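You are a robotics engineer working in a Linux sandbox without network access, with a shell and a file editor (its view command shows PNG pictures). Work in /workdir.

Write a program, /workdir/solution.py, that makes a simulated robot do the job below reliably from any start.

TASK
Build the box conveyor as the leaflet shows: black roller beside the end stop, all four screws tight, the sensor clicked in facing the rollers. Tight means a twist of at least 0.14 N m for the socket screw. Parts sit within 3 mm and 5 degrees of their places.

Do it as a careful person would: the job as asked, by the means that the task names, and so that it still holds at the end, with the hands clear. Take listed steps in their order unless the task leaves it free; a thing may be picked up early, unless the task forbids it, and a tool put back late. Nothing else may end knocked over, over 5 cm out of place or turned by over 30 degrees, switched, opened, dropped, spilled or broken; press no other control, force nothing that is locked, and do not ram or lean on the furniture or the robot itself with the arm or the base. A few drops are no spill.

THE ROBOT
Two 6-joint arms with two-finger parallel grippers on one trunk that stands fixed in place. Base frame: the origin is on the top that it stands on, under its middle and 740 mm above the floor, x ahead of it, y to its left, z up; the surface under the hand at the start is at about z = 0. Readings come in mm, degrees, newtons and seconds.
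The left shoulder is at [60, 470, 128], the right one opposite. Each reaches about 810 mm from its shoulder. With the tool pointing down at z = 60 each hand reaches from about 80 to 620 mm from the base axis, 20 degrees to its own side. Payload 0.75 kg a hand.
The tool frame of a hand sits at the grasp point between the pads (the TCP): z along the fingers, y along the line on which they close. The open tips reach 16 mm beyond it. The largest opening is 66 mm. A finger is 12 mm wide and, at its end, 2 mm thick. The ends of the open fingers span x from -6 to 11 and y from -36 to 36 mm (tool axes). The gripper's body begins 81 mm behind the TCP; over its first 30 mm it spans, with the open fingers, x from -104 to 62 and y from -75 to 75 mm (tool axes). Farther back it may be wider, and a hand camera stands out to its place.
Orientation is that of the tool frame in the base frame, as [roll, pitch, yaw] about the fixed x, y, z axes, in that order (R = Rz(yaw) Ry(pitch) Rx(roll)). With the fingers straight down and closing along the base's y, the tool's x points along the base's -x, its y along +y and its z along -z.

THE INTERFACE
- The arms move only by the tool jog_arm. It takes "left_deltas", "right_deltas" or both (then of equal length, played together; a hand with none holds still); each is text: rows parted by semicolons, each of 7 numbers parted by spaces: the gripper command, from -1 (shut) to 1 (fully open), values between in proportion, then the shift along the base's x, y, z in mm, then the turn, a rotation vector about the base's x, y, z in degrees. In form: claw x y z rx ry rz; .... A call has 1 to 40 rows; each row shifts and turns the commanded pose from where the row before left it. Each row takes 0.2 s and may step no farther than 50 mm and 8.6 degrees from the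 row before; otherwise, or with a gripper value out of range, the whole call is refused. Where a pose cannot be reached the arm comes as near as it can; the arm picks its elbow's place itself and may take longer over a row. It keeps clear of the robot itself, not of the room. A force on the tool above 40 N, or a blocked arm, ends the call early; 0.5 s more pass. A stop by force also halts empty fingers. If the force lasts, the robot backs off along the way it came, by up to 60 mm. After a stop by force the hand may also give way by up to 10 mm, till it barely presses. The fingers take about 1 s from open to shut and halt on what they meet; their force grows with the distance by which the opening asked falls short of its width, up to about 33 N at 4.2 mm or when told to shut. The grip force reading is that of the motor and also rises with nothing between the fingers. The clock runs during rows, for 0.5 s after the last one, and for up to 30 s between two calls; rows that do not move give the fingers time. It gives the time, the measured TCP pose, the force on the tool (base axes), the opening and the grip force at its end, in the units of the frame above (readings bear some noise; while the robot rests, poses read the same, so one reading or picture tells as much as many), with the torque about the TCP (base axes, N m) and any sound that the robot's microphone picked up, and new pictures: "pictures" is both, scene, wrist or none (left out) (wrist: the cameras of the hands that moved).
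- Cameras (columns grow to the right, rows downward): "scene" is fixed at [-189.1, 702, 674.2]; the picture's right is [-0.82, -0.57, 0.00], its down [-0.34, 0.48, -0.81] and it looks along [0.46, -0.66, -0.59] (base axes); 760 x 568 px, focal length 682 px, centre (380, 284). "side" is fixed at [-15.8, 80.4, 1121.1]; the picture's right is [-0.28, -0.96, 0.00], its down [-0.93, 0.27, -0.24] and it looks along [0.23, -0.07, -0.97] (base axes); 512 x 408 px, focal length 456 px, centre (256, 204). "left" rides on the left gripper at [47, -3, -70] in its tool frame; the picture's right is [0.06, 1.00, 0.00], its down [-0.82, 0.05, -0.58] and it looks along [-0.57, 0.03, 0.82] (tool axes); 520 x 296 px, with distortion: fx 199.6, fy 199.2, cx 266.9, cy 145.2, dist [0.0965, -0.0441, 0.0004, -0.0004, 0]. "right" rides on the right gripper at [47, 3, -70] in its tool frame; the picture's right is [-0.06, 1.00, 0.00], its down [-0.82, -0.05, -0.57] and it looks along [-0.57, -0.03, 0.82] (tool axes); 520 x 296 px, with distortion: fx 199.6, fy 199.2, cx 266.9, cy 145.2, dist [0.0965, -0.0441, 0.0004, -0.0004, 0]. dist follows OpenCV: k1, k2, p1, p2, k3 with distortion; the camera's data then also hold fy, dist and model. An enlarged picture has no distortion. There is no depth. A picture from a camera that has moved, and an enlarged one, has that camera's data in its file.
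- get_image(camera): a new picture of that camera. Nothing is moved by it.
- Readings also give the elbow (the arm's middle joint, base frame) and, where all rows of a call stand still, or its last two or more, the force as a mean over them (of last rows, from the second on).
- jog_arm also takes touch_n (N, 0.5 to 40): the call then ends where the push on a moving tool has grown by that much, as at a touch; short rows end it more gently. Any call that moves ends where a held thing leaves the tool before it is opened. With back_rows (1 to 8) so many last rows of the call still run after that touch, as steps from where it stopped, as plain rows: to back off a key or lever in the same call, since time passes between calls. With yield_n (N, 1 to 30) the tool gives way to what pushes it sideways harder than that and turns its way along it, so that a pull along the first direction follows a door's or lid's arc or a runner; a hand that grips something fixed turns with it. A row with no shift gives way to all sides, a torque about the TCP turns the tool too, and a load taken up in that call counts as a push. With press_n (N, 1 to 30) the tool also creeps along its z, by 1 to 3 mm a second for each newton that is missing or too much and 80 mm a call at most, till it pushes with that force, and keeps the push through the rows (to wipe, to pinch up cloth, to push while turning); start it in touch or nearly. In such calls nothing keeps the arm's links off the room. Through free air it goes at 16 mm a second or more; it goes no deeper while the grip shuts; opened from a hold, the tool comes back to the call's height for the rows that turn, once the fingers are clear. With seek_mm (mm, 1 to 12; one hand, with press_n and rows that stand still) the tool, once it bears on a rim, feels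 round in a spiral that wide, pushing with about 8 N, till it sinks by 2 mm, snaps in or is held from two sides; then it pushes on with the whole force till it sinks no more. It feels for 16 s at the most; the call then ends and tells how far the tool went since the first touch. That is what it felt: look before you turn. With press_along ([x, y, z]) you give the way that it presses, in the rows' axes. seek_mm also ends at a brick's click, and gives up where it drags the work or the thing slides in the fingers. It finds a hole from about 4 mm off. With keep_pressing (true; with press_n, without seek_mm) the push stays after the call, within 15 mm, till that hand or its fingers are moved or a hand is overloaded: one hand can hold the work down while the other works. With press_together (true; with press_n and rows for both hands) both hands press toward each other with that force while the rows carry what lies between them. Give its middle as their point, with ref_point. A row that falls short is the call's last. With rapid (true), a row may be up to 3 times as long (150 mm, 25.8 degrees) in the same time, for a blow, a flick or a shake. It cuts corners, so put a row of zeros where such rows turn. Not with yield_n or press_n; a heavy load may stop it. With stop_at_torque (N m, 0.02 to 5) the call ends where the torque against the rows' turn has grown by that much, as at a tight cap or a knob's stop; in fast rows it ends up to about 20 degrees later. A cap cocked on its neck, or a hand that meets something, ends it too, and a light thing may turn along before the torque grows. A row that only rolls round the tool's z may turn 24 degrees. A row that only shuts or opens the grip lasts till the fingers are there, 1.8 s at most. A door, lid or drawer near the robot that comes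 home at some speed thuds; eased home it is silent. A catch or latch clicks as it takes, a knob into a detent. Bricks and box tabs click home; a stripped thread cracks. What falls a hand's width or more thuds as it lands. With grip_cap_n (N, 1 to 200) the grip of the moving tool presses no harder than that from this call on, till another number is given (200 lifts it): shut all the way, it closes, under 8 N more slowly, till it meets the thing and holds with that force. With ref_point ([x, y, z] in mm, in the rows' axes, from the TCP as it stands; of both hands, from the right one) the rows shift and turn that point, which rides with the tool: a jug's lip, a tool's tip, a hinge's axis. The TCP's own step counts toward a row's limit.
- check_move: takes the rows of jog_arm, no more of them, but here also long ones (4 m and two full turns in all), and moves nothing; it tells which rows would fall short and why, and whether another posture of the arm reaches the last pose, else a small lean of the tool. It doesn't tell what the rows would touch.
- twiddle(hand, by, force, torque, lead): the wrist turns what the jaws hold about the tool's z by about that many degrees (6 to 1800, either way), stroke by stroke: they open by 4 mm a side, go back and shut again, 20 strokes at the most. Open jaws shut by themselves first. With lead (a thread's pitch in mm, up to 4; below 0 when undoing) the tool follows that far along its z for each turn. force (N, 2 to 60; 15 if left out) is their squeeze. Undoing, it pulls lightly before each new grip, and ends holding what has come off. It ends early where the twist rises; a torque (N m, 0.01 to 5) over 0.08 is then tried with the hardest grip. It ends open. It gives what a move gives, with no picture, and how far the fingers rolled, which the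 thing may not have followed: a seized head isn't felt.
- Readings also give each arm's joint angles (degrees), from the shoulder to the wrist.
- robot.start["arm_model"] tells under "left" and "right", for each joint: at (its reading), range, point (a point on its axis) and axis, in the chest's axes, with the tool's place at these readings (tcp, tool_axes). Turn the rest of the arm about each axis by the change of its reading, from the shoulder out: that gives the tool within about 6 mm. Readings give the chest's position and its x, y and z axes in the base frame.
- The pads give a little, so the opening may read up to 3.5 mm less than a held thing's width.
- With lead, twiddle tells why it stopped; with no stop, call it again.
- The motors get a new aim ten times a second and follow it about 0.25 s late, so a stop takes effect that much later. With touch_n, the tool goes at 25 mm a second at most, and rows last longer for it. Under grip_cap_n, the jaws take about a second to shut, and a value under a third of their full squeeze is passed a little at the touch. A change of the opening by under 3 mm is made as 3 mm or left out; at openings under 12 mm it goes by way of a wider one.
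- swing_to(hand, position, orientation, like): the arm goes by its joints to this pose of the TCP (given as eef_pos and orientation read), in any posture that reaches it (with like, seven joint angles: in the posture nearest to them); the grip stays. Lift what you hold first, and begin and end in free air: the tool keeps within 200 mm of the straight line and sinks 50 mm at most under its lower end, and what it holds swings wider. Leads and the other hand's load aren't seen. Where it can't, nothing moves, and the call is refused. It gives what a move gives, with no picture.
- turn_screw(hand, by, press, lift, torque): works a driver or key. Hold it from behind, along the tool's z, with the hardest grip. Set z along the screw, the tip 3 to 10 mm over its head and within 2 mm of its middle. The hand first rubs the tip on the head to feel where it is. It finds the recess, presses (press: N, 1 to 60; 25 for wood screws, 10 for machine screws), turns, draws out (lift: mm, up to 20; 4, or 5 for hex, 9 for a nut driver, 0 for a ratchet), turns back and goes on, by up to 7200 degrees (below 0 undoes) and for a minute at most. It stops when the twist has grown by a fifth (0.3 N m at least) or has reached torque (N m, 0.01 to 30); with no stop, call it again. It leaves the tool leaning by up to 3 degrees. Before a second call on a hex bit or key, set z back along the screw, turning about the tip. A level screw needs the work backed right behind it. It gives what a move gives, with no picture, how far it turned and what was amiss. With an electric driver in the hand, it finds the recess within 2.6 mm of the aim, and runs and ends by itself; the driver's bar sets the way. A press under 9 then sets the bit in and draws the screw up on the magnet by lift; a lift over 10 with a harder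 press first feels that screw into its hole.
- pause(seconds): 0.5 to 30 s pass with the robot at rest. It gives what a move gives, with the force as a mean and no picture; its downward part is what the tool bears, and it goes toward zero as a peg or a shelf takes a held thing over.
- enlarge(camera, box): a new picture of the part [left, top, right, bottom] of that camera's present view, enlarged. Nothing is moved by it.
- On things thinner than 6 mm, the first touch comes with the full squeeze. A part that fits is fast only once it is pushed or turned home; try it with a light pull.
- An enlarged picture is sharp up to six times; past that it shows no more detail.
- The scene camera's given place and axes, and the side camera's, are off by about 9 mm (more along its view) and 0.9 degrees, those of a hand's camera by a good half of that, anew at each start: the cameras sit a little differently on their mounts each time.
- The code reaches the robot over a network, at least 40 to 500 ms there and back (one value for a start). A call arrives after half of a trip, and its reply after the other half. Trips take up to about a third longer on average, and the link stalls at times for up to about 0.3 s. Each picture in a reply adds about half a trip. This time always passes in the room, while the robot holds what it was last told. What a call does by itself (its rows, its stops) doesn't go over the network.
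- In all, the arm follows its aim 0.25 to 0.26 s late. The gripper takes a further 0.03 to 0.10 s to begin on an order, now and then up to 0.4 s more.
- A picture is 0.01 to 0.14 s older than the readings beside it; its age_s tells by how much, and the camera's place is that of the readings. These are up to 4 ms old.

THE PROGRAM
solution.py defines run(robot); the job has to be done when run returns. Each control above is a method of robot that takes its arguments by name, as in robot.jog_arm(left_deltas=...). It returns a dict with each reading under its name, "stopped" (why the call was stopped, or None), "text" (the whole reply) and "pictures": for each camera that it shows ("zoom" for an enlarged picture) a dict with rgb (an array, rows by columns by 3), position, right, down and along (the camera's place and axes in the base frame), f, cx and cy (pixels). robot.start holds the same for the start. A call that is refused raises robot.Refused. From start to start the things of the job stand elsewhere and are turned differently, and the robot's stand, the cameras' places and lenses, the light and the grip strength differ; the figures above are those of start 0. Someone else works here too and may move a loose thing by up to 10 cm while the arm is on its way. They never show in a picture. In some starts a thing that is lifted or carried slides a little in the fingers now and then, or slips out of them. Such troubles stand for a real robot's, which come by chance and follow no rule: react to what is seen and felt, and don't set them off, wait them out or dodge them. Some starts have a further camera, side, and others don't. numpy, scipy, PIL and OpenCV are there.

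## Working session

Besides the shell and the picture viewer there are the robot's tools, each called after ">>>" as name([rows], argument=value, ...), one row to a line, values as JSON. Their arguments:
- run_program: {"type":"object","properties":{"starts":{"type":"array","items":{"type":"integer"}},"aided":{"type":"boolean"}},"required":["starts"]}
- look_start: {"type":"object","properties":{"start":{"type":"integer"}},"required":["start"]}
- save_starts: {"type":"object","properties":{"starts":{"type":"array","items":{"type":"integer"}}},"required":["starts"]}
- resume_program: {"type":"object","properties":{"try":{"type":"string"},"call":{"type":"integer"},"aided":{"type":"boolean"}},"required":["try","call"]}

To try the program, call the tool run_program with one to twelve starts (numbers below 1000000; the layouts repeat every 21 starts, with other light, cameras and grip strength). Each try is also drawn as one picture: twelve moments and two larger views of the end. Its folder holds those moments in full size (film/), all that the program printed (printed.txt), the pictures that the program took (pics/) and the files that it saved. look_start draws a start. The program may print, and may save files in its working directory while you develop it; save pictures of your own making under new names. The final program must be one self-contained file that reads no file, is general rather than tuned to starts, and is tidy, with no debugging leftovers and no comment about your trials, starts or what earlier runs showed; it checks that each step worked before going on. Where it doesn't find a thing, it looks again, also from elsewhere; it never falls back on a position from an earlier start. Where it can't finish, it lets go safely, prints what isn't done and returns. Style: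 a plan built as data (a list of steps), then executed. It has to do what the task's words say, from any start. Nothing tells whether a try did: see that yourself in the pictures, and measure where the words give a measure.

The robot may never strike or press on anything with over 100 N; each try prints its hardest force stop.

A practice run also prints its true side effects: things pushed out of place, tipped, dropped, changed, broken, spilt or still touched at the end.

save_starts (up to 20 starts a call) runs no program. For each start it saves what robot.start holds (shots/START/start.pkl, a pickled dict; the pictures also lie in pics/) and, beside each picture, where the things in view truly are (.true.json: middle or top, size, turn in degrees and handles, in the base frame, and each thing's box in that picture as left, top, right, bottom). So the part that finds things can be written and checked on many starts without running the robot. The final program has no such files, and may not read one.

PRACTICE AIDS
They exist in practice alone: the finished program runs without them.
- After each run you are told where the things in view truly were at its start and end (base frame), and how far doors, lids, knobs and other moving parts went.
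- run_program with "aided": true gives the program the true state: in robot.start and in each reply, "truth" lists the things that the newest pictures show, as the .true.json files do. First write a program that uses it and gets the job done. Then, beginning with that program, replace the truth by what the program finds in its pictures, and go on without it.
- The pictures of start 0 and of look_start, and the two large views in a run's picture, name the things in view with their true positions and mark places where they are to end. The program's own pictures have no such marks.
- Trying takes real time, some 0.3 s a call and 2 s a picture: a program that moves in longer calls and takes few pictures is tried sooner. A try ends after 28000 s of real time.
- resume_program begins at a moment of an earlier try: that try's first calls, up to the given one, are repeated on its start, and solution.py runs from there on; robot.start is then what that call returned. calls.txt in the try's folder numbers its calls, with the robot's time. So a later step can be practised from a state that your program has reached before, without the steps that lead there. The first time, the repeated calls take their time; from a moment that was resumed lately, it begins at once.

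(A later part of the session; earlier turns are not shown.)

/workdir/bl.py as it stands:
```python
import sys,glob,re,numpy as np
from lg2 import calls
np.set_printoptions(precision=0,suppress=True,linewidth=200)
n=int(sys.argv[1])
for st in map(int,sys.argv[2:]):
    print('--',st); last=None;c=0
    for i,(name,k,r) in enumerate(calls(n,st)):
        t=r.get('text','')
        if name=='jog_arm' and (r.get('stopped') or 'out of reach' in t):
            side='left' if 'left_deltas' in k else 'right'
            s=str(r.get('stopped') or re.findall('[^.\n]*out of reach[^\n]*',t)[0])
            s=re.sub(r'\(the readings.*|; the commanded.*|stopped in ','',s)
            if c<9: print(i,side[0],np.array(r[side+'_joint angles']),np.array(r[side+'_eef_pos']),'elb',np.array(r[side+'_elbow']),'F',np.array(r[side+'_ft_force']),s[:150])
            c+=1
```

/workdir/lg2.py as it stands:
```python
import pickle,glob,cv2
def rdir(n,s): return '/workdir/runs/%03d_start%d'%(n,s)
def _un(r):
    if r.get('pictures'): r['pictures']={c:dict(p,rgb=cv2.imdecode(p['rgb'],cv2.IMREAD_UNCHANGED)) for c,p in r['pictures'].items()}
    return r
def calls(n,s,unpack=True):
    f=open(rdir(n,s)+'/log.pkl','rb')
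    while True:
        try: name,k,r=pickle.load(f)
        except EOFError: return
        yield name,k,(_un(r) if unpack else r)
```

```bash
cd /workdir; for s in 67 68 76 79 82 63 80 73; do echo == $s; grep '!!' runs/042_start$s/notes.txt; done; python3 bl.py 42 76 79
```

```text
== 67
894 1073s !! set screw 4: the fingers missed the screw
909 1106s !! set screw 4: the screw is not where it was
== 68
== 76
1166 1451s !! click in the sensor: the left arm was stopped: stopped in row 4 (left hand): the force on the tool passed its limit at 40 N (the readings are from after the stop); the commanded pose is now the measured one
1184 1482s !! click in the sensor: the left arm was stopped: stopped in row 3 (left hand): the force on the tool passed its limit at 40 N (the readings are from after the stop); the commanded pose is now the measured one
1200 1501s !! click in the sensor: the left arm was stopped: stopped in row 4 (left hand): the force on the tool passed its limit at 40 N (the readings are from after the stop); the commanded pose is now the measured one
== 79
359 506s !! seat rail 2: the right arm was stopped: stopped in row 6 (right hand): the held thing left the tool; the commanded pose is now the measured one
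791 1042s !! set screw 3: the right arm was stopped: stopped in row 3 (right hand): the force on the tool passed its limit at 40 N (the readings are from after the stop); the commanded pose is now the measured one
== 82
149 301s !! seat steel roller 3: the left arm was stopped: stopped in row 6 (left hand): the held thing left the tool; the commanded pose is now the measured one
265 496s !! seat steel roller 6: the steel roller is not where it was
341 614s !! seat rail 1: the left arm was stopped: stopped in row 6 (left hand): the held thing left the tool; the commanded pose is now the measured one
== 63
== 80
968 1430s !! set screw 4: the fingers missed the screw
1190 1756s !! seat the end stop: the end stop is not where it was
== 73
-- 76
1165 l [57. 40.  0. 59. -8. 71. 57.] [394.   5.  77.] elb [190. 269. 318.] F [ 11. -17.   7.] row 4 (left hand): the force on the tool passed its limit at 40 N 
1183 l [  58.   40.    0.   60.   -9.   70. -123.] [390.   5.  78.] elb [187. 270. 322.] F [  7. -12.   6.] row 3 (left hand): the force on the tool passed its limit at 40 N 
1199 l [  58.   40.    0.   60.   -8.   70. -123.] [388.   5.  73.] elb [188. 269. 320.] F [  7. -12.   5.] row 4 (left hand): the force on the tool passed its limit at 40 N 
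-- 79
359 r [ 41.  28.   0.  81.  17.  51. -52.] [444. -80.  86.] elb [ 207. -344.  365.] F [-2. -0. -0.] row 6 (right hand): the held thing left the tool
734 l [ 47.  26.   0.  81.   2.  74. -68.] [374. 120.  84.] elb [186. 333. 371.] F [ 2. -2.  2.] row 1 (left hand): the held thing left the tool
791 r [ 62.   9.   0. 106.   0.  65.  93.] [ 236. -139.   89.] elb [ 109. -378.  416.] F [ 0. -1. -4.] row 3 (right hand): the force on the tool passed its limit at 40 N 
```

View /workdir/runs/042_start73/film.png

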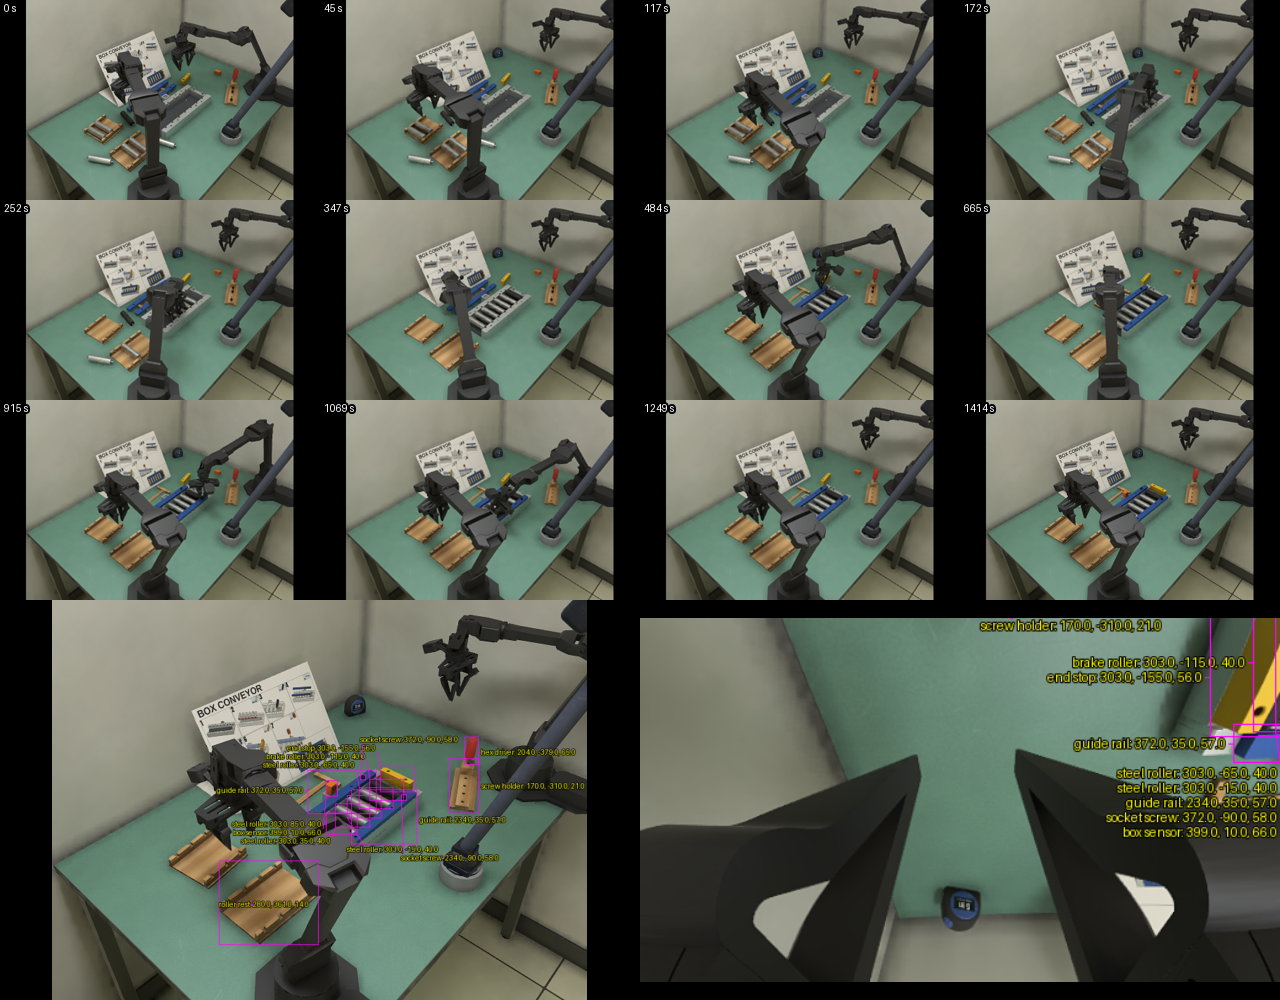

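```bash
cd /workdir; sed -n '/STEP 21/,$p' runs/042_start76/notes.txt | cut -c1-170; echo; awk '$1>=775 && $1<=812' runs/042_start79/notes.txt | cut -c1-230
```

```text
1153 1431s STEP 21 click in the sensor
1154 1433s    open l 52 gap 51.8
1155 1439s    move l tool 392.5 16.9 122.7 miss -0.6 1.1 -0.9 F -14 24 -7 
1157 1440s    move l tool 392.7 16.5 102.4 miss -0.3 0.7 -1.2 F 3 -4 7 
1159 1441s    move l tool 395.2 16.4 86.9 miss 0.2 0.6 -0.2 F 0 -3 6 
1160 1442s    move l tool 394.8 16.2 75.4 miss -0.3 0.4 -3.7 F 6 -6 5 
1162 1444s    open l 0 gap 22.9
1163 1447s    push 5 393.5 4.9 76.6 [] [399.0, 10.0, 67.0, 0]
1164 1448s    push 9 393.5 4.7 76.4 [] [399.0, 10.0, 67.0, 0]
1166 1451s    open l 52 gap 51.8
1166 1451s !! click in the sensor: the left arm was stopped: stopped in row 4 (left hand): the force on the tool passed its limit at 40 N (the readings are from after the
1167 1453s    move l tool 393.9 17.6 117.3 miss -0.5 1.4 -4.2 F 0 1 -8 
1168 1454s    open l 52 gap 51.8
1170 1466s    move l tool 392.8 14.6 122.2 miss -0.3 -1.2 -1.3 F -15 23 -6 
1172 1467s    move l tool 393.9 15.1 101.5 miss 0.8 -0.7 -2.1 F 4 -5 6 
1174 1468s    move l tool 392.2 15.0 86.1 miss 1.0 -0.7 -0.0 F 3 -4 7 
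1175 1469s    move l tool 391.9 16.8 86.7 miss 0.8 1.1 0.6 F 10 -17 -3 
1176 1470s    move l tool 391.4 15.4 86.4 miss 0.2 -0.3 0.3 F -14 21 -4 
1177 1472s    move l tool 391.9 15.9 77.8 miss 0.7 0.2 -0.4 F 2 -5 6 
1179 1474s    open l 0 gap 22.9
1180 1476s    push 5 390.0 4.9 77.8 [] [399.0, 10.0, 67.0, 1]
1181 1478s    push 9 389.8 4.8 77.5 [] [399.0, 10.0, 67.0, 1]
1182 1479s    push 13 389.7 4.8 77.3 [] [399.0, 10.0, 67.0, 1]
1184 1482s    open l 52 gap 51.8
1184 1482s !! click in the sensor: the left arm was stopped: stopped in row 3 (left hand): the force on the tool passed its limit at 40 N (the readings are from after the
1185 1483s    move l tool 390.8 15.5 119.3 miss -1.1 0.6 -3.0 F -1 2 -9 
1186 1484s    open l 52 gap 51.8
1187 1486s    move l tool 393.2 15.0 120.0 miss 0.0 -0.8 -3.6 F -16 22 -6 
1189 1487s    move l tool 393.2 15.6 101.2 miss 0.0 -0.1 -2.4 F 16 -26 3 
1191 1488s    move l tool 390.8 14.5 87.0 miss -0.5 -1.2 0.8 F 14 -22 2 
1192 1489s    move l tool 391.3 15.7 84.7 miss 0.1 -0.0 -1.4 F 15 -24 2 
1193 1490s    move l tool 391.9 15.6 86.8 miss 0.7 -0.1 0.7 F -1 3 -8 
1194 1492s    move l tool 390.6 16.3 72.9 miss -0.6 0.6 -5.3 F -6 8 0 
1196 1494s    open l 0 gap 22.9
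1197 1496s    push 5 388.0 5.1 73.8 [] [399.0, 10.0, 67.0, 1]
1198 1498s    push 9 387.7 5.0 73.5 [] [399.0, 10.0, 67.0, 1]
1200 1501s    open l 52 gap 51.8
1200 1501s !! click in the sensor: the left arm was stopped: stopped in row 4 (left hand): the force on the tool passed its limit at 40 N (the readings are from after the
1201 1502s    move l tool 390.0 16.5 114.0 miss -0.4 1.2 -3.7 F 0 1 -9 
1201 1502s STEP 22 take the hands away
1202 1509s    move l tool 298.8 408.6 223.2 miss -1.2 -1.5 -1.7 F 12 -3 5 

775 1014s   confirm True screw 221.9 -385.8 18.3 err -3.1 0.2 0.3 fits scr:0.83/93/0.9
776 1017s    move r tool 220.6 -384.0 49.2 miss 0.1 0.1 -0.1 F 2 -0 7 
777 1018s    move r tool 220.7 -384.0 41.2 miss 0.3 0.2 -0.2 F 2 1 8 
778 1019s    open r 0 gap 11.8
779 1021s    move r tool 219.5 -384.7 84.5 miss -0.5 -0.3 -0.8 F -1 0 -11 
781 1032s    move r seat -1.0 -2.8 37.5 ends -0.0 0.0 -0.0 miss -2.7 1.1 1.5 F 0 3 6 
783 1032s   measure True seat -1.2 -3.8 35.2 ends -0.1 -0.1 -0.0 hold 3.2 -0.3 24.2 0.0 179.0 0.1 err -3.1 0.6 1.1 S 231.7 -139.5 q 17 92 -1 71 94 scr:0.60/100/0.8 fra:0.85/468/1.0
784 1036s    move r seat 0.5 0.3 16.5 ends -0.0 -0.0 -0.0 miss 0.3 -0.4 -1.4 F 1 3 6 
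786 1036s   measure True seat 1.0 0.5 16.3 ends 0.0 -0.0 -0.0 hold 2.8 -0.5 24.4 0.1 179.0 -0.2 err -2.7 0.4 0.2 S 231.7 -139.5 q 18 94 0 67 93 scr:0.77/86/0.8 fra:0.86/435/1.0
787 1037s    move r seat -0.1 0.0 16.2 ends 0.0 0.0 -0.0 miss 0.0 -0.0 -0.8 F -7 -13 -4 
788 1038s    move r seat 0.2 -0.1 17.1 ends -0.0 0.0 -0.0 miss -0.1 -0.2 0.1 F -6 -14 -4 
789 1039s    move r seat -0.2 -0.4 14.9 ends 0.0 0.0 -0.0 miss -0.3 0.2 -1.1 F 2 3 6 
790 1040s    move r seat -0.3 -0.4 6.4 ends 0.0 0.0 -0.0 miss -0.4 0.2 -0.6 F 2 3 8 
791 1042s !! set screw 3: the right arm was stopped: stopped in row 3 (right hand): the force on the tool passed its limit at 40 N (the readings are from after the stop); the commanded pose is now the measured one
792 1043s    open r 0 gap 11.8
793 1044s    move r seat 1.1 -1.3 43.8 ends -0.1 0.1 -0.0 miss -0.2 -0.5 -1.2 F -0 -3 -10 
794 1050s    move r seat -0.7 -0.0 34.8 ends 0.0 0.0 -0.0 miss 0.1 0.7 -1.2 F 2 4 6 
796 1050s   measure True seat -1.2 -1.3 35.7 ends 0.0 0.0 -0.0 hold 2.2 0.7 23.7 -0.3 179.1 -0.3 err -2.5 0.6 0.6 S 231.7 -139.5 q 18 91 -1 71 -35 scr:0.83/94/1.0 fra:0.83/466/1.0
797 1052s    move r seat -0.5 -0.3 18.2 ends 0.0 0.0 -0.0 miss -0.3 0.5 0.2 F 0 4 7 
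799 1052s   measure True seat -0.4 0.1 17.8 ends -0.1 -0.0 -0.0 hold 2.4 0.4 24.1 -0.1 179.8 0.1 err -2.2 -0.2 0.6 S 231.7 -139.5 q 19 93 -1 68 -35 scr:0.82/87/1.0 fra:0.82/432/1.0
800 1054s    move r seat -0.1 0.4 17.3 ends -0.0 -0.0 -0.0 miss 0.3 0.2 0.3 F 7 17 1 
801 1054s    move r seat -0.5 0.6 17.2 ends 0.0 -0.1 -0.0 miss 0.5 0.4 1.2 F 6 14 2 
802 1056s    move r seat -0.9 0.5 6.6 ends -0.0 -0.0 -0.0 miss 0.5 0.9 -0.4 F 2 3 6 
803 1057s    move r seat -0.3 0.4 -1.0 ends 0.0 -0.0 -0.0 miss 0.4 0.2 3.0 F 1 5 18 
805 1057s   measure True seat 0.3 0.1 -0.3 ends -0.3 -0.1 -0.0 hold 3.1 0.7 23.4 0.3 -178.2 -0.5 err -2.1 0.1 -0.4 S 231.8 -139.5 q 20 95 -1 64 -36 scr:0.86/56/1.0 fra:0.86/318/1.0
806 1060s    open r 28 gap 27.8
807 1061s    move r tool 232.2 -136.5 108.4 miss 0.3 0.1 -0.0 F -2 -2 -10 
808 1062s    move r tool 232.7 -137.2 131.2 miss 0.5 -0.7 0.3 F -1 -1 -9 
810 1062s   home True fra:0.86/318/1.0 scr:0.87/89/0.2 scr:0.86/88/0.2 scr:0.84/87/0.2 scr:0.32/114/0.4
810 1062s STEP 16 tighten screw 3
811 1064s    open r 21 gap 20.7
812 1069s    move r tool 232.3 -139.4 104.7 miss 0.6 0.2 -0.1 F 1 4 7 
```

```bash
cd /workdir; grep -H 'left the tool' runs/*/notes.txt | grep '!!' | sed 's/the commanded.*//; s/was stopped: stopped//' | cut -c1-150; echo; grep -H 'not in the fingers' runs/*/notes.txt | cut -c1-150; ls -d runs/0[3-4]*_start* | wc -l
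```

```text
runs/016_start10/notes.txt:59 150s !! seat steel roller 1: the left arm  in row 6 (left hand): the held thing left the tool; 
runs/017_start12/notes.txt:274 467s !! seat the black roller: the left arm  in row 6 (left hand): the held thing left the tool; 
runs/026_start1/notes.txt:372 534s !! seat rail 2: the left arm  in row 6 (left hand): the held thing left the tool; 
runs/026_start1/notes.txt:728 1024s !! tighten screw 2: the left arm  in row 2 (left hand): the held thing left the tool; 
runs/026_start1/notes.txt:751 1051s !! tighten screw 2: the left arm  in row 2 (left hand): the held thing left the tool; 
runs/026_start1/notes.txt:775 1078s !! tighten screw 2: the left arm  in row 1 (left hand): the held thing left the tool; 
runs/026_start1/notes.txt:796 1102s !! tighten screw 2: the left arm  in row 2 (left hand): the held thing left the tool; 
runs/026_start1/notes.txt:817 1125s !! tighten screw 2: the left arm  in row 1 (left hand): the held thing left the tool; 
runs/026_start1/notes.txt:839 1148s !! tighten screw 2: the left arm  in row 2 (left hand): the held thing left the tool; 
runs/026_start1/notes.txt:863 1175s !! tighten screw 2: the left arm  in row 1 (left hand): the held thing left the tool; 
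runs/026_start1/notes.txt:886 1201s !! tighten screw 2: the left arm  in row 2 (left hand): the held thing left the tool; 
runs/026_start7/notes.txt:58 143s !! seat steel roller 1: the left arm  in row 6 (left hand): the held thing left the tool; 
runs/026_start7/notes.txt:562 824s !! tighten screw 1: the right arm  in row 3 (right hand): the held thing left the tool; 
runs/026_start7/notes.txt:625 900s !! tighten screw 1: the right arm  in row 3 (right hand): the held thing left the tool; 
runs/026_start7/notes.txt:685 972s !! tighten screw 1: the right arm  in row 1 (right hand): the held thing left the tool; 
runs/026_start7/notes.txt:725 1021s !! tighten screw 1: the right arm  in row 3 (right hand): the held thing left the tool; 
runs/026_start7/notes.txt:784 1093s !! tighten screw 1: the right arm  in row 3 (right hand): the held thing left the tool; 
runs/026_start7/notes.txt:828 1147s !! tighten screw 1: the right arm  in row 3 (right hand): the held thing left the tool; 
runs/026_start7/notes.txt:870 1198s !! tighten screw 1: the right arm  in row 1 (right hand): the held thing left the tool; 
runs/026_start7/notes.txt:913 1250s !! tighten screw 1: the right arm  in row 3 (right hand): the held thing left the tool; 
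runs/026_start7/notes.txt:974 1325s !! tighten screw 1: the right arm  in row 3 (right hand): the held thing left the tool; 
runs/026_start8/notes.txt:402 586s !! seat rail 2: the left arm  in row 7 (left hand): the held thing left the tool; 
runs/026_start8/notes.txt:744 1022s !! tighten screw 2: the left arm  in row 2 (left hand): the held thing left the tool; 
runs/026_start8/notes.txt:936 1268s !! tighten screw 3: the right arm  in row 2 (right hand): the held thing left the tool; 
runs/027_start3/notes.txt:347 592s !! seat rail 2: the left arm  in row 16 (left hand): the held thing left the tool; 
runs/031_start2/notes.txt:807 958s !! set screw 3: the right arm  in row 3 (right hand): the held thing left the tool; 
runs/031_start26/notes.txt:251 378s !! seat the black roller: the left arm  in row 6 (left hand): the held thing left the tool; 
runs/031_start31/notes.txt:90 193s !! seat steel roller 2: the left arm  in row 6 (left hand): the held thing left the tool; 
runs/031_start32/notes.txt:368 494s !! seat rail 2: the left arm  in row 6 (left hand): the held thing left the tool; 
runs/037_start28/notes.txt:100 217s !! seat steel roller 2: the left arm  in row 6 (left hand): the held thing left the tool; 
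runs/040_start52/notes.txt:125 220s !! seat steel roller 3: the left arm  in row 6 (left hand): the held thing left the tool; 
runs/040_start56/notes.txt:190 322s !! seat steel roller 5: the left arm  in row 6 (left hand): the held thing left the tool; 
runs/042_start79/notes.txt:359 506s !! seat rail 2: the right arm  in row 6 (right hand): the held thing left the tool; 
runs/042_start82/notes.txt:149 301s !! seat steel roller 3: the left arm  in row 6 (left hand): the held thing left the tool; 
runs/042_start82/notes.txt:341 614s !! seat rail 1: the left arm  in row 6 (left hand): the held thing left the tool; 

runs/040_start42/notes.txt:387 554s !! seat rail 2: the part is not in the fingers
44
```

```bash
cd /workdir; cat src/c_view.py; cat dev.py | head -60; cat ld.py; ls runs/040_start42 runs/042_start73 | head -70
```

```text
# ---------------------------------------------------------------- pictures


def disc(radius):
    return cv2.getStructuringElement(cv2.MORPH_ELLIPSE, (2 * int(radius) + 1,) * 2)


def camera_pose(picture):
    axes = np.c_[picture["right"], picture["down"], picture["along"]]
    return pose(picture["position"], Rotation.from_matrix(axes).as_matrix())


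def shrunk(picture, f):
    """The picture with a focal length of at most f pixels."""
    k = min(f / picture["f"], 1.0)
    rgb = cv2.resize(picture["rgb"], None, fx=k, fy=k, interpolation=cv2.INTER_AREA)
    return dict(picture, rgb=rgb, **{name: k * picture[name] for name in ("f", "cx", "cy")})


class View:
    """A picture without distortion, and the pose of its camera."""

    def __init__(self, picture, T=None, gains=1.0):
        self.rgb = (picture["rgb"] * gains).astype(np.float32)
        self.f = float(picture["f"])
        self.centre = np.array([picture["cx"], picture["cy"]], float) - 0.5
        self.size = np.array(self.rgb.shape[1::-1])
        self.T = camera_pose(picture) if T is None else T
        self.blind = np.zeros(self.rgb.shape[:2], bool)
        self.layers = {}

    def project(self, points):
        p = apply(inv(self.T), points)
        return self.centre + self.f * p[..., :2] / np.maximum(p[..., 2:], 1.0)

    def rays(self, pixels):
        flat = (np.asarray(pixels, float) - self.centre) / self.f
        return np.concatenate([flat, np.ones(flat.shape[:-1] + (1,))], -1) @ self.T[:3, :3].T

    def on_level(self, pixels, z):
        rays = self.rays(pixels)
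        return self.T[:3, 3] + rays * ((z - self.T[2, 3]) / np.minimum(rays[..., 2:], -1e-3))

    def shows(self, pixels, margin=0, covered=None):
        (x, y), (width, height) = np.moveaxis(pixels, -1, 0), self.size - 1
        inside = (x >= margin) & (x <= width - margin) & (y >= margin) & (y <= height - margin)
        blind = self.blind if covered is None else self.blind | covered
        return inside & ~blind[(inside * y + 0.5).astype(int), (inside * x + 0.5).astype(int)]

    def silhouette(self, solids, grow=0):
        mask = np.zeros(self.blind.shape, np.uint8)
        back = inv(self.T)
        for _, corners in solids:
            depth = apply(back, corners)[:, 2]
            ahead, behind = corners[depth > 8], corners[depth <= 8]
            part = (depth[depth > 8, None] - 8) / (depth[depth > 8, None] - depth[depth <= 8])
            cut = ahead[:, None] + part[..., None] * (behind - ahead[:, None])
            if len(ahead):
                pixels = np.round(self.project(np.vstack([ahead, cut.reshape(-1, 3)])) * 4).astype(np.int32)
                cv2.fillConvexPoly(mask, cv2.convexHull(pixels), 1, shift=2)
        return cv2.dilate(mask, disc(grow)) > 0

    def layer(self, name):
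        if name not in self.layers:
            self.layers[name] = LAYERS[name](self).astype(np.float32)
        return self.layers[name]

    def sample(self, name, pixels):
        p = pixels.astype(np.float32)
        return cv2.remap(self.layer(name), p[..., 0], p[..., 1], cv2.INTER_LINEAR, borderMode=cv2.BORDER_REPLICATE)


def plain_layer(view):
    """Brightness and two colour differences, scaled so that a clear edge is a step of about one."""
    r, g, b = np.moveaxis(np.sqrt(cv2.GaussianBlur(view.rgb, (0, 0), 0.6) + 8), -1, 0)
    return np.dstack([(r + g + b) / 3, 1.2 * (r - g), 0.9 * (b - (r + g) / 2)]) / 1.5


def dark_layer(view):
    return -np.sqrt(np.minimum(cv2.GaussianBlur(view.rgb.mean(2), (0, 0), 0.7), 100) + 4) / 1.1


def hues_layer(view):
    return cv2.cvtColor(cv2.GaussianBlur(view.rgb, (0, 0), 0.8) + 6, cv2.COLOR_RGB2HSV)


def tint(hue, width, paleness):
    """A layer that is 1 where the picture has this hue."""
    def layer(view):
        h, s, _ = np.moveaxis(view.layer("hues"), -1, 0)
        return ramp(np.abs(wrap(h - hue)), 1.3 * width, 0.7 * width) * ramp(s, 0.7 * paleness, 1.3 * paleness)
    return layer


def grey_layer(view):
    _, s, v = np.moveaxis(view.layer("hues"), -1, 0)
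    return ramp(s, 0.3, 0.16) * (1 - view.layer("table")) * ramp(v, 45, 65)


def black_layer(view):
    v = view.layer("hues")[..., 2]
    return np.maximum(ramp(v, 45, 30), ramp(v, 100, 75) * (1 - view.layer("table")) * (1 - view.layer("wood")) * (1 - view.layer("blue")))


def closed(values, radius):
    return cv2.morphologyEx(values, cv2.MORPH_CLOSE, np.ones((2 * int(radius) + 1,) * 2, np.uint8))


def speck_layer(view):
    """What is nearly black, a glint on that, or a small gap in wood."""
    v, dull = view.layer("hues")[..., 2], 1 - view.layer("table")
    wood, black = view.layer("wood") * ramp(v, 60, 90), ramp(v, 68, 34)
    gaps = np.maximum(closed(wood, view.f / 20) - wood, closed(black, view.f / 60))
    return np.maximum(black, gaps * dull * ramp(v, 190, 150))


LAYERS = {"plain": plain_layer, "dark": dark_layer, "hues": hues_layer, "grey": grey_layer, "black": black_layer, "speck": speck_layer,
          "table": tint(145, 45, 0.11), "blue": tint(220, 25, 0.3), "yellow": tint(47, 9, 0.5), "wood": tint(30, 14, 0.3),
          "orange": tint(20, 9, 0.5)}
TABLE_COLOUR = np.array([91.0, 117.0, 101.0])


def white_balance(pictures):
    """Gains that give the table top, the greenest large area, its proper colour."""
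    rgb = np.vstack([cv2.blur(p["rgb"], (3, 3)).reshape(-1, 3) for p in pictures]).astype(float) + 0.5
    rgb = rgb[rgb[:, 1] > np.percentile(rgb[:, 1], 35)]
    ranks = np.argsort(np.log(rgb) @ (3, -5, 2))
    r, g, b = (rgb * TABLE_COLOUR / np.median(rgb[ranks[len(rgb) // 20:len(rgb) // 6]], 0)).T
    return TABLE_COLOUR / np.median(rgb[(g > 1.12 * r + 3) & (g > 0.98 * b)], 0)


class Marks:
    """The steps in a picture that lie across the edges of a shape, near where these are expected."""

    def __init__(self, view, shape, T, reach, blockers, layer, spacing=4.0):
        self.view = view
        points, steps, weights, outward = shape.outline(view, T, spacing)
        world = apply(T, points)
        pixels = view.project(world)
        keep = view.shows(pixels, 3) & (apply(inv(view.T), world)[:, 2] > 15)
        keep[keep] = ~hidden(view.T[:3, 3], world[keep], shape.placed(T) + list(blockers))
        self.points, world, pixels = points[keep], world[keep], pixels[keep]
        along = view.project(world + steps[keep] @ T[:3, :3].T) - pixels
        self.weights = weights[keep] * np.minimum(np.linalg.norm(along, axis=1) / spacing, 1.0)
        along = unit(along)
        self.normals = np.c_[along[:, 1], -along[:, 0]]
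        side = ((view.project(world + 0.1 * outward[keep] @ T[:3, :3].T) - pixels) * self.normals).sum(1)
        self.normals[side < 0] *= -1
        self.pixels, self.rim = pixels, np.abs(side) > 1e-9
        self.swells = self.rim[:, None] * np.clip(self.points[:, :1] / 50 + (np.inf, 0), -1, 1)
        self.offsets = self.strengths = np.zeros((len(pixels), 1))
        if len(pixels):
            self.search(along, reach, layer)

    def search(self, along, reach, layer):
        steps = np.arange(-reach - 2, reach + 3)
        line = self.pixels[:, None] + steps[:, None] * self.normals[:, None]
        values = sum(self.view.sample(layer, line + k * along[:, None]) for k in (-1.3, 0, 1.3)) / 3
        slope = values[:, :-2] - values[:, 2:]
        if slope.ndim == 3:
            slope = np.linalg.norm(slope, axis=2)
        else:
            slope = np.where(self.rim[:, None], np.maximum(slope, 0), np.abs(slope))
        left, middle, right = slope[:, :-2], slope[:, 1:-1], slope[:, 2:]
        peak = (middle > left) & (middle >= right) & self.view.shows(line[:, 2:-2], 1)
        offsets = steps[2:-2] + 0.5 * (left - right) / np.minimum(left - 2 * middle + right, -1e-6) * peak
        strengths = peak * middle ** 2 / (middle ** 2 + 0.4 ** 2)
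        best = np.argsort(-strengths, axis=1)[:, :5]
        self.offsets, self.strengths = np.take_along_axis(offsets, best, 1), np.take_along_axis(strengths, best, 1)

    def misses(self, T):
        """How far each step lies from its edge, and how that edge moves with the pose and with a swelling of the outline."""
        C = inv(self.view.T) @ T
        p = apply(C, self.points)
        scale = self.view.f / np.maximum(p[:, 2], 1.0)
        across = np.einsum("na,na->n", self.normals, p[:, :2]) * scale
        pull = self.normals @ C[:2, :3] * scale[:, None] - np.outer(across * scale / self.view.f, C[2, :3])
        torque = self.points[:, [1, 2, 0]] * pull[:, [2, 0, 1]] - self.points[:, [2, 0, 1]] * pull[:, [1, 2, 0]]
        now = across + np.einsum("na,na->n", self.view.centre - self.pixels, self.normals)
        return self.offsets - now[:, None], np.hstack([pull, torque * RAD, self.swells * scale[:, None]])


class Fit:
    """The pose of a shape that agrees best with the edges in some pictures and with a guess."""

    def __init__(self, shape, views, guess, cover, blockers=(), layer="plain", widths=(6, 3, 1.5, 0.9), start=None):
        self.T, self.support, self.count = guess if start is None else start, 0.0, 0.0
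        prior = np.linalg.inv(cover)
        self.information = np.zeros((6, 6))
        for width in widths:
            marks = [Marks(v, shape, self.T, int(3 * width + 2), blockers, layer) for v in views]
            self.marks = [m for m in marks if len(m.points)]
            for _ in range(6):
                self.information, pull, self.support, self.count = self.equations(width, shape.fuzz * max(width, 1))
                step = np.linalg.solve(self.information + prior, pull - prior @ untwist(inv(guess) @ self.T))
                self.T = self.T @ twist(step)
                if np.abs(step).max() < 0.01:
                    break
        self.surprise = untwist(inv(guess) @ self.T) @ prior @ untwist(inv(guess) @ self.T)
        self.share, self.score = self.support / max(self.count, 1e-6), self.support - 0.55 * self.count

    def equations(self, width, fuzz):
        information, pull, support, count = np.zeros((6, 6)), np.zeros(6), 0.0, 0.0
        for marks in self.marks:
            miss, J = marks.misses(self.T)
            belief = marks.strengths * np.exp(-0.5 * (miss / width) ** 2)
            total = belief.sum(1)
            weight = marks.weights * total / (total + 0.12)
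            mean = (belief * miss).sum(1) / (total + 1e-9)
            trust = weight / (0.8 + 0.6 * width ** 2)
            A, b = J.T @ (J * trust[:, None]), J.T @ (trust * mean)
            swelling = A[:6, 6:] @ np.linalg.inv(A[6:, 6:] + np.eye(2) / fuzz ** 2)
            information += A[:6, :6] - swelling @ A[6:, :6]
            pull += b[:6] - swelling @ b[6:]
            support += weight.sum()
            count += marks.weights.sum()
        return information, pull, support, count
import glob,pickle,numpy as np,cv2,time
np.set_printoptions(precision=2,suppress=True,linewidth=200)
exec(open('/workdir/head.py').read())
for _f in sorted(glob.glob('/workdir/src/*.py')): exec(compile(open(_f).read(),_f,'exec'))
from lg import *
from mont import mont
def undist(p):
    if 'dist' not in p: return p
    K=np.array([[p['f'],0,p['cx']-.5],[0,p['fy'],p['cy']-.5],[0,0,1]]); s=1.25
    K2=np.array([[p['f']*s,0,p['cx']*s-.5],[0,p['f']*s,p['cy']*s-.5],[0,0,1]])
    m=cv2.initUndistortRectifyMap(K,np.array(p['dist']),None,K2,(650,370),cv2.CV_32FC1)
    q=dict(p); q['rgb']=cv2.remap(p['rgb'],m[0],m[1],cv2.INTER_CUBIC,borderMode=cv2.BORDER_REPLICATE); q.update(f=p['f']*s,cx=p['cx']*s,cy=p['cy']*s); del q['dist']
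    q['blind']=(m[0]<1)|(m[0]>518)|(m[1]<1)|(m[1]>294)
    return q
def draw(view,items,scale=1.5,blockers=(),img=None):
    im=cv2.resize(np.clip(view.rgb[:,:,::-1],0,255).astype(np.uint8) if img is None else img,None,fx=scale,fy=scale,interpolation=cv2.INTER_CUBIC).copy()
    for k,(shape,T) in enumerate(items):
        m=Marks(view,shape,T,2,blockers,'plain',3.0)
        for p in m.pixels: 
            x,y=np.round((p+.5)*scale-.5).astype(int); im[max(y,0):y+1,max(x,0):x+1]=[(0,0,255),(0,255,255),(255,0,255),(0,255,0),(255,255,0)][k%5]
            if scale>=1.5: im[max(y,0):y+2,max(x,0):x+2]=im[y,x]
    return im
def tool(st,h): return pose(st[h+'_eef_pos'],Rotation.from_euler('xyz',st[h+'_orientation'],degrees=True).as_matrix())
import pickle
def load(run,start):
    out=[]
    with open('runs/%03d_start%d/log.pkl'%(run,start),'rb') as f:
        while True:
            try: out.append(pickle.load(f))
            except EOFError: return out
runs/040_start42:
calls.txt
film
film.png
log.pkl
notes.txt
pics
printed.txt
solution.py
src.py
state01_46.pkl
state02_69.pkl
state03_107.pkl
state04_141.pkl
state05_173.pkl
state06_206.pkl
state07_238.pkl
state08_270.pkl
state09_336.pkl
state10_370.pkl
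state10_529_end.pkl

runs/042_start73:
calls.txt
film
film.png
log.pkl
notes.txt
pics
printed.txt
solution.py
src.py
state01_46.pkl
state02_46.pkl
state03_79.pkl
state04_109.pkl
state05_139.pkl
state06_171.pkl
state07_203.pkl
state08_233.pkl
state09_265.pkl
state10_306.pkl
state11_332.pkl
state12_362.pkl
state13_527.pkl
state14_557.pkl
state15_712.pkl
state16_741.pkl
state17_876.pkl
state18_955.pkl
state19_1126.pkl
state20_1159.pkl
state21_1248.pkl
state22_1264.pkl
state23_1265_end.pkl
```

```bash
cd /workdir; cat src/g_eye.py; cat ed.py; tail -30 runs/040_start42/notes.txt | cut -c1-200
```

```text
# ---------------------------------------------------------------- a hand's camera


class Eye:
    """Turns a hand camera's pictures into views whose poses are corrected for the errors of arm and mount."""

    def __init__(self, calibration, mount):
        self.calibration = calibration
        self.nominal = self.mount = mount
        self.gains = np.ones(3)

    def tune(self, pictures, gap):
        """Finds the colour cast, and the camera's true place from where the open fingers appear."""
        self.gains = white_balance(pictures)
        views = [View(p, self.nominal, self.gains) for p in pictures]
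        A = adjoint(self.nominal)
        cover = A @ spread(4, 4, 4, 0.35, 0.35, 0.35) @ A.T
        wide = [v for v in views if v.f < 300]
        for view in wide:
            view.blind[200:] = True
        starts = [self.nominal @ shift(x, y) @ inv(self.nominal) for x, y in ((0, 0), (6, 0), (-6, 0), (0, 6), (0, -6))]
        fits = [Fit(finger_shape(gap), wide, T, 2 * cover, layer="dark", widths=(12, 6, 3, 1.5)) for T in starts]
        fit = Fit(finger_shape(gap), views, np.eye(4), cover, layer="dark", widths=(3, 2, 1.2), start=max(fits, key=lambda f: f.support).T)
        self.mount = inv(fit.T) @ self.nominal
        return fit.share

    def view(self, picture, gap):
        view = View(picture, self.mount, self.gains)
        view.blind = view.silhouette(finger_shape(gap).placed(np.eye(4)), 1.5 + view.f / 150)
        view.eye, view.reading = self, camera_pose(picture) @ inv(self.nominal)
        return self.correct(view)

    def correct(self, view):
        view.tool = self.calibration.true(view.reading)
        view.T = view.tool @ self.mount
        return view


class Chart:
    """A colour layer of several views, laid out on a level plane; what the solids hide counts as not seen."""

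    def __init__(self, views, layer, z, cell, solids=(), box=(20, 680, -720, 720)):
        xs, ys = np.arange(box[0], box[1], cell), np.arange(box[2], box[3], cell)
        self.cell = cell
        self.points = np.stack(np.meshgrid(xs, ys, [z], indexing="ij"), -1)[:, :, 0].astype(float)
        above = [(None, np.maximum(corners, (-np.inf, -np.inf, z))) for _, corners in solids if corners[:, 2].max() > z]
        total, weights = np.zeros(self.points.shape[:2]), np.zeros(self.points.shape[:2])
        for view in views:
            pixels, rays = view.project(self.points), self.points - view.T[:3, 3]
            weight = view.shows(pixels, 1, view.silhouette(above, 2)) * (rays @ view.T[:3, 2] > 20) * (9e4 / (rays ** 2).sum(-1)) ** 2
            total += weight * view.sample(layer, pixels)
            weights += weight
        self.seen = weights > 0.03
        self.values = total / np.maximum(weights, 1e-9) * self.seen

    def largest_patch(self):
        count, labels, stats, _ = cv2.connectedComponentsWithStats(cv2.erode((self.values > 0.5).astype(np.uint8), disc(1)))
        if count < 2:
            raise Trouble("the table or the leaflet is not in sight")
        return self.points[labels == 1 + stats[1:, cv2.CC_STAT_AREA].argmax()]

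    def cells(self, points):
        return np.round((np.asarray(points)[..., 1::-1] - self.points[0, 0, 1::-1]) / self.cell).astype(np.int32)

    def confine(self, outline, solids):
        """Clears the colour outside an outline and under the solids."""
        mask = cv2.fillConvexPoly(np.zeros(self.seen.shape, np.uint8), self.cells(outline), 1)
        for _, corners in solids:
            cv2.fillConvexPoly(mask, cv2.convexHull(self.cells(corners)), 0)
        mask = cv2.erode(mask, disc(8 / self.cell)) > 0
        self.values, self.seen = self.values * mask, self.seen | ~mask
        return self

    def footprint(self, solids, reach):
        size = 2 * reach + 1
        mask = np.zeros((5 * size,) * 2, np.float32)
        for _, corners in solids:
            cv2.fillConvexPoly(mask, cv2.convexHull(np.round(5 * (corners[:, 1::-1] * 0.95 / self.cell + reach) + 2).astype(np.int32)), 1)
        return cv2.resize(mask, (size, size), interpolation=cv2.INTER_AREA)

    def matches(self, kind, rest, least, most):
        """Poses at which the footprint of a kind is most filled with the colour, and most free of it around."""
        border, reach = disc(max(8, kind.length / 20) / self.cell), int((0.7 * kind.length + 12) / self.cell)
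        signed = ((2 * self.values - 1) * self.seen).astype(np.float32)
        best, yaws = np.full(signed.shape, -1.0), np.zeros(signed.shape)
        for yaw in np.arange(0, kind.symmetry, np.clip(900 / kind.length, 3, 15)):
            inside = self.footprint(kind.bulk.placed(turn(z=yaw) @ rest), reach)
            around = cv2.dilate(inside, border) - cv2.dilate(inside, disc(1))
            score = cv2.filter2D(signed, -1, 0.6 * inside / inside.sum() - 0.4 * around / around.sum(), borderType=cv2.BORDER_CONSTANT)
            yaws[score > best] = yaw
            best = np.maximum(best, score)
        found = []
        while len(found) < most and best.max() > least:
            at = np.unravel_index(best.argmax(), best.shape)
            found.append((best[at], shift(*self.points[at][:2]) @ turn(z=yaws[at]) @ rest))
            for point in apply(found[-1][1], kind.spine):
                best[np.linalg.norm(self.points[..., :2] - point[:2], axis=-1) < max(1.3 * kind.radius, 16)] = -1
        return found
import re
def sub(path, old, new, count=1):
    p='/workdir/src/'+path if not path.startswith('/') else path
    s=open(p).read()
    assert s.count(old)>=1, ('missing', path, old[:70])
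    assert count!=1 or s.count(old)==1, ('many', path, old[:70])
    open(p,'w').write(s.replace(old,new))
def func(path, name, new, indent=4):
    """replace a def/class block by name"""
    p='/workdir/src/'+path
    s=open(p).read(); pad=' '*indent
    m=re.search(r'^%s(def|class) %s\b.*\n((%s .*|)\n)*'%(pad,name,pad),s+'\n',re.M)
    assert m, name
    old=m.group(0).rstrip('\n')
    import textwrap
    new=textwrap.indent(textwrap.dedent(new),pad)
    open(p,'w').write(s.replace(old,new.strip('\n')))
500 815s    move r tool 69.4 -36.1 85.3 miss 0.1 -1.6 1.6 F 4 19 -1 
501 815s   confirm True rail 40.9 -18.0 13.0 err -2.1 1.0 0.0 fits rai:0.89/43/1.0
502 817s    open r 66.00 gap 66.0
503 819s    move r tool 72.9 -27.3 83.4 miss 0.1 -0.9 -0.3 F -4 -17 -2 
504 819s   confirm True rail 40.7 -18.0 13.0 err -2.3 1.0 0.0 fits rai:0.88/112/1.0
505 821s    open r 66.00 gap 66.0
506 822s    move r tool 73.7 -18.6 82.9 miss 0.1 -0.6 -0.8 F -4 -18 -2 
507 822s   confirm True rail 40.8 -18.1 13.0 err -2.2 0.9 -0.0 fits rai:0.88/169/1.0
508 824s    open l 66.00 gap 65.7
509 829s    move r tool 297.4 -412.5 225.1 miss -2.6 -2.6 0.1 F 13 5 5 
510 834s    move l tool 72.9 -19.6 84.3 miss -0.9 -1.6 0.7 F -2 20 -2 
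511 834s   confirm True rail 41.5 -17.9 12.9 err -1.5 1.1 -0.1 fits rai:0.88/188/1.0
512 836s    open r 66.00 gap 66.0
513 841s    move l tool 297.9 409.9 225.5 miss -2.1 -0.0 0.6 F 12 -5 4 
514 846s    move r tool 66.2 -40.9 85.9 miss 1.4 0.4 2.3 F -1 -9 1 
515 846s   confirm True rail 40.8 -17.9 12.9 err -2.2 1.1 -0.1 fits rai:0.88/42/1.0
516 848s    open l 66.00 gap 65.7
517 852s    move r tool 298.7 -412.7 223.8 miss -1.4 -2.8 -1.2 F 13 5 6 
518 858s    move l tool 73.9 -17.8 82.6 miss 0.2 0.0 -1.0 F -2 19 -1 
519 858s   confirm True rail 41.3 -17.9 13.0 err -1.7 1.1 0.0 fits rai:0.88/190/1.0
520 859s    open r 66.00 gap 66.0
521 864s    move l tool 297.6 409.5 226.0 miss -2.4 -0.4 1.1 F 10 -4 4 
522 869s    move r tool 65.3 -41.1 84.1 miss 0.6 0.1 0.4 F -0 -12 2 
523 869s   confirm True rail 40.8 -17.8 13.0 err -2.2 1.2 0.0 fits rai:0.88/44/1.0
524 871s    open r 66.00 gap 66.0
525 874s    move r tool 74.1 -19.1 83.9 miss 0.3 -1.3 0.2 F 1 5 6 
526 874s   confirm True rail 41.1 -17.7 13.0 err -1.9 1.3 -0.0 fits rai:0.88/171/1.0
527 876s    open r 66.00 gap 66.0
528 879s    move r tool 69.5 -33.6 85.3 miss -0.1 0.6 1.6 F 5 18 -2 
529 879s   confirm True rail 41.0 -17.7 13.0 err -2.0 1.3 0.0 fits rai:0.89/42/1.0
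```

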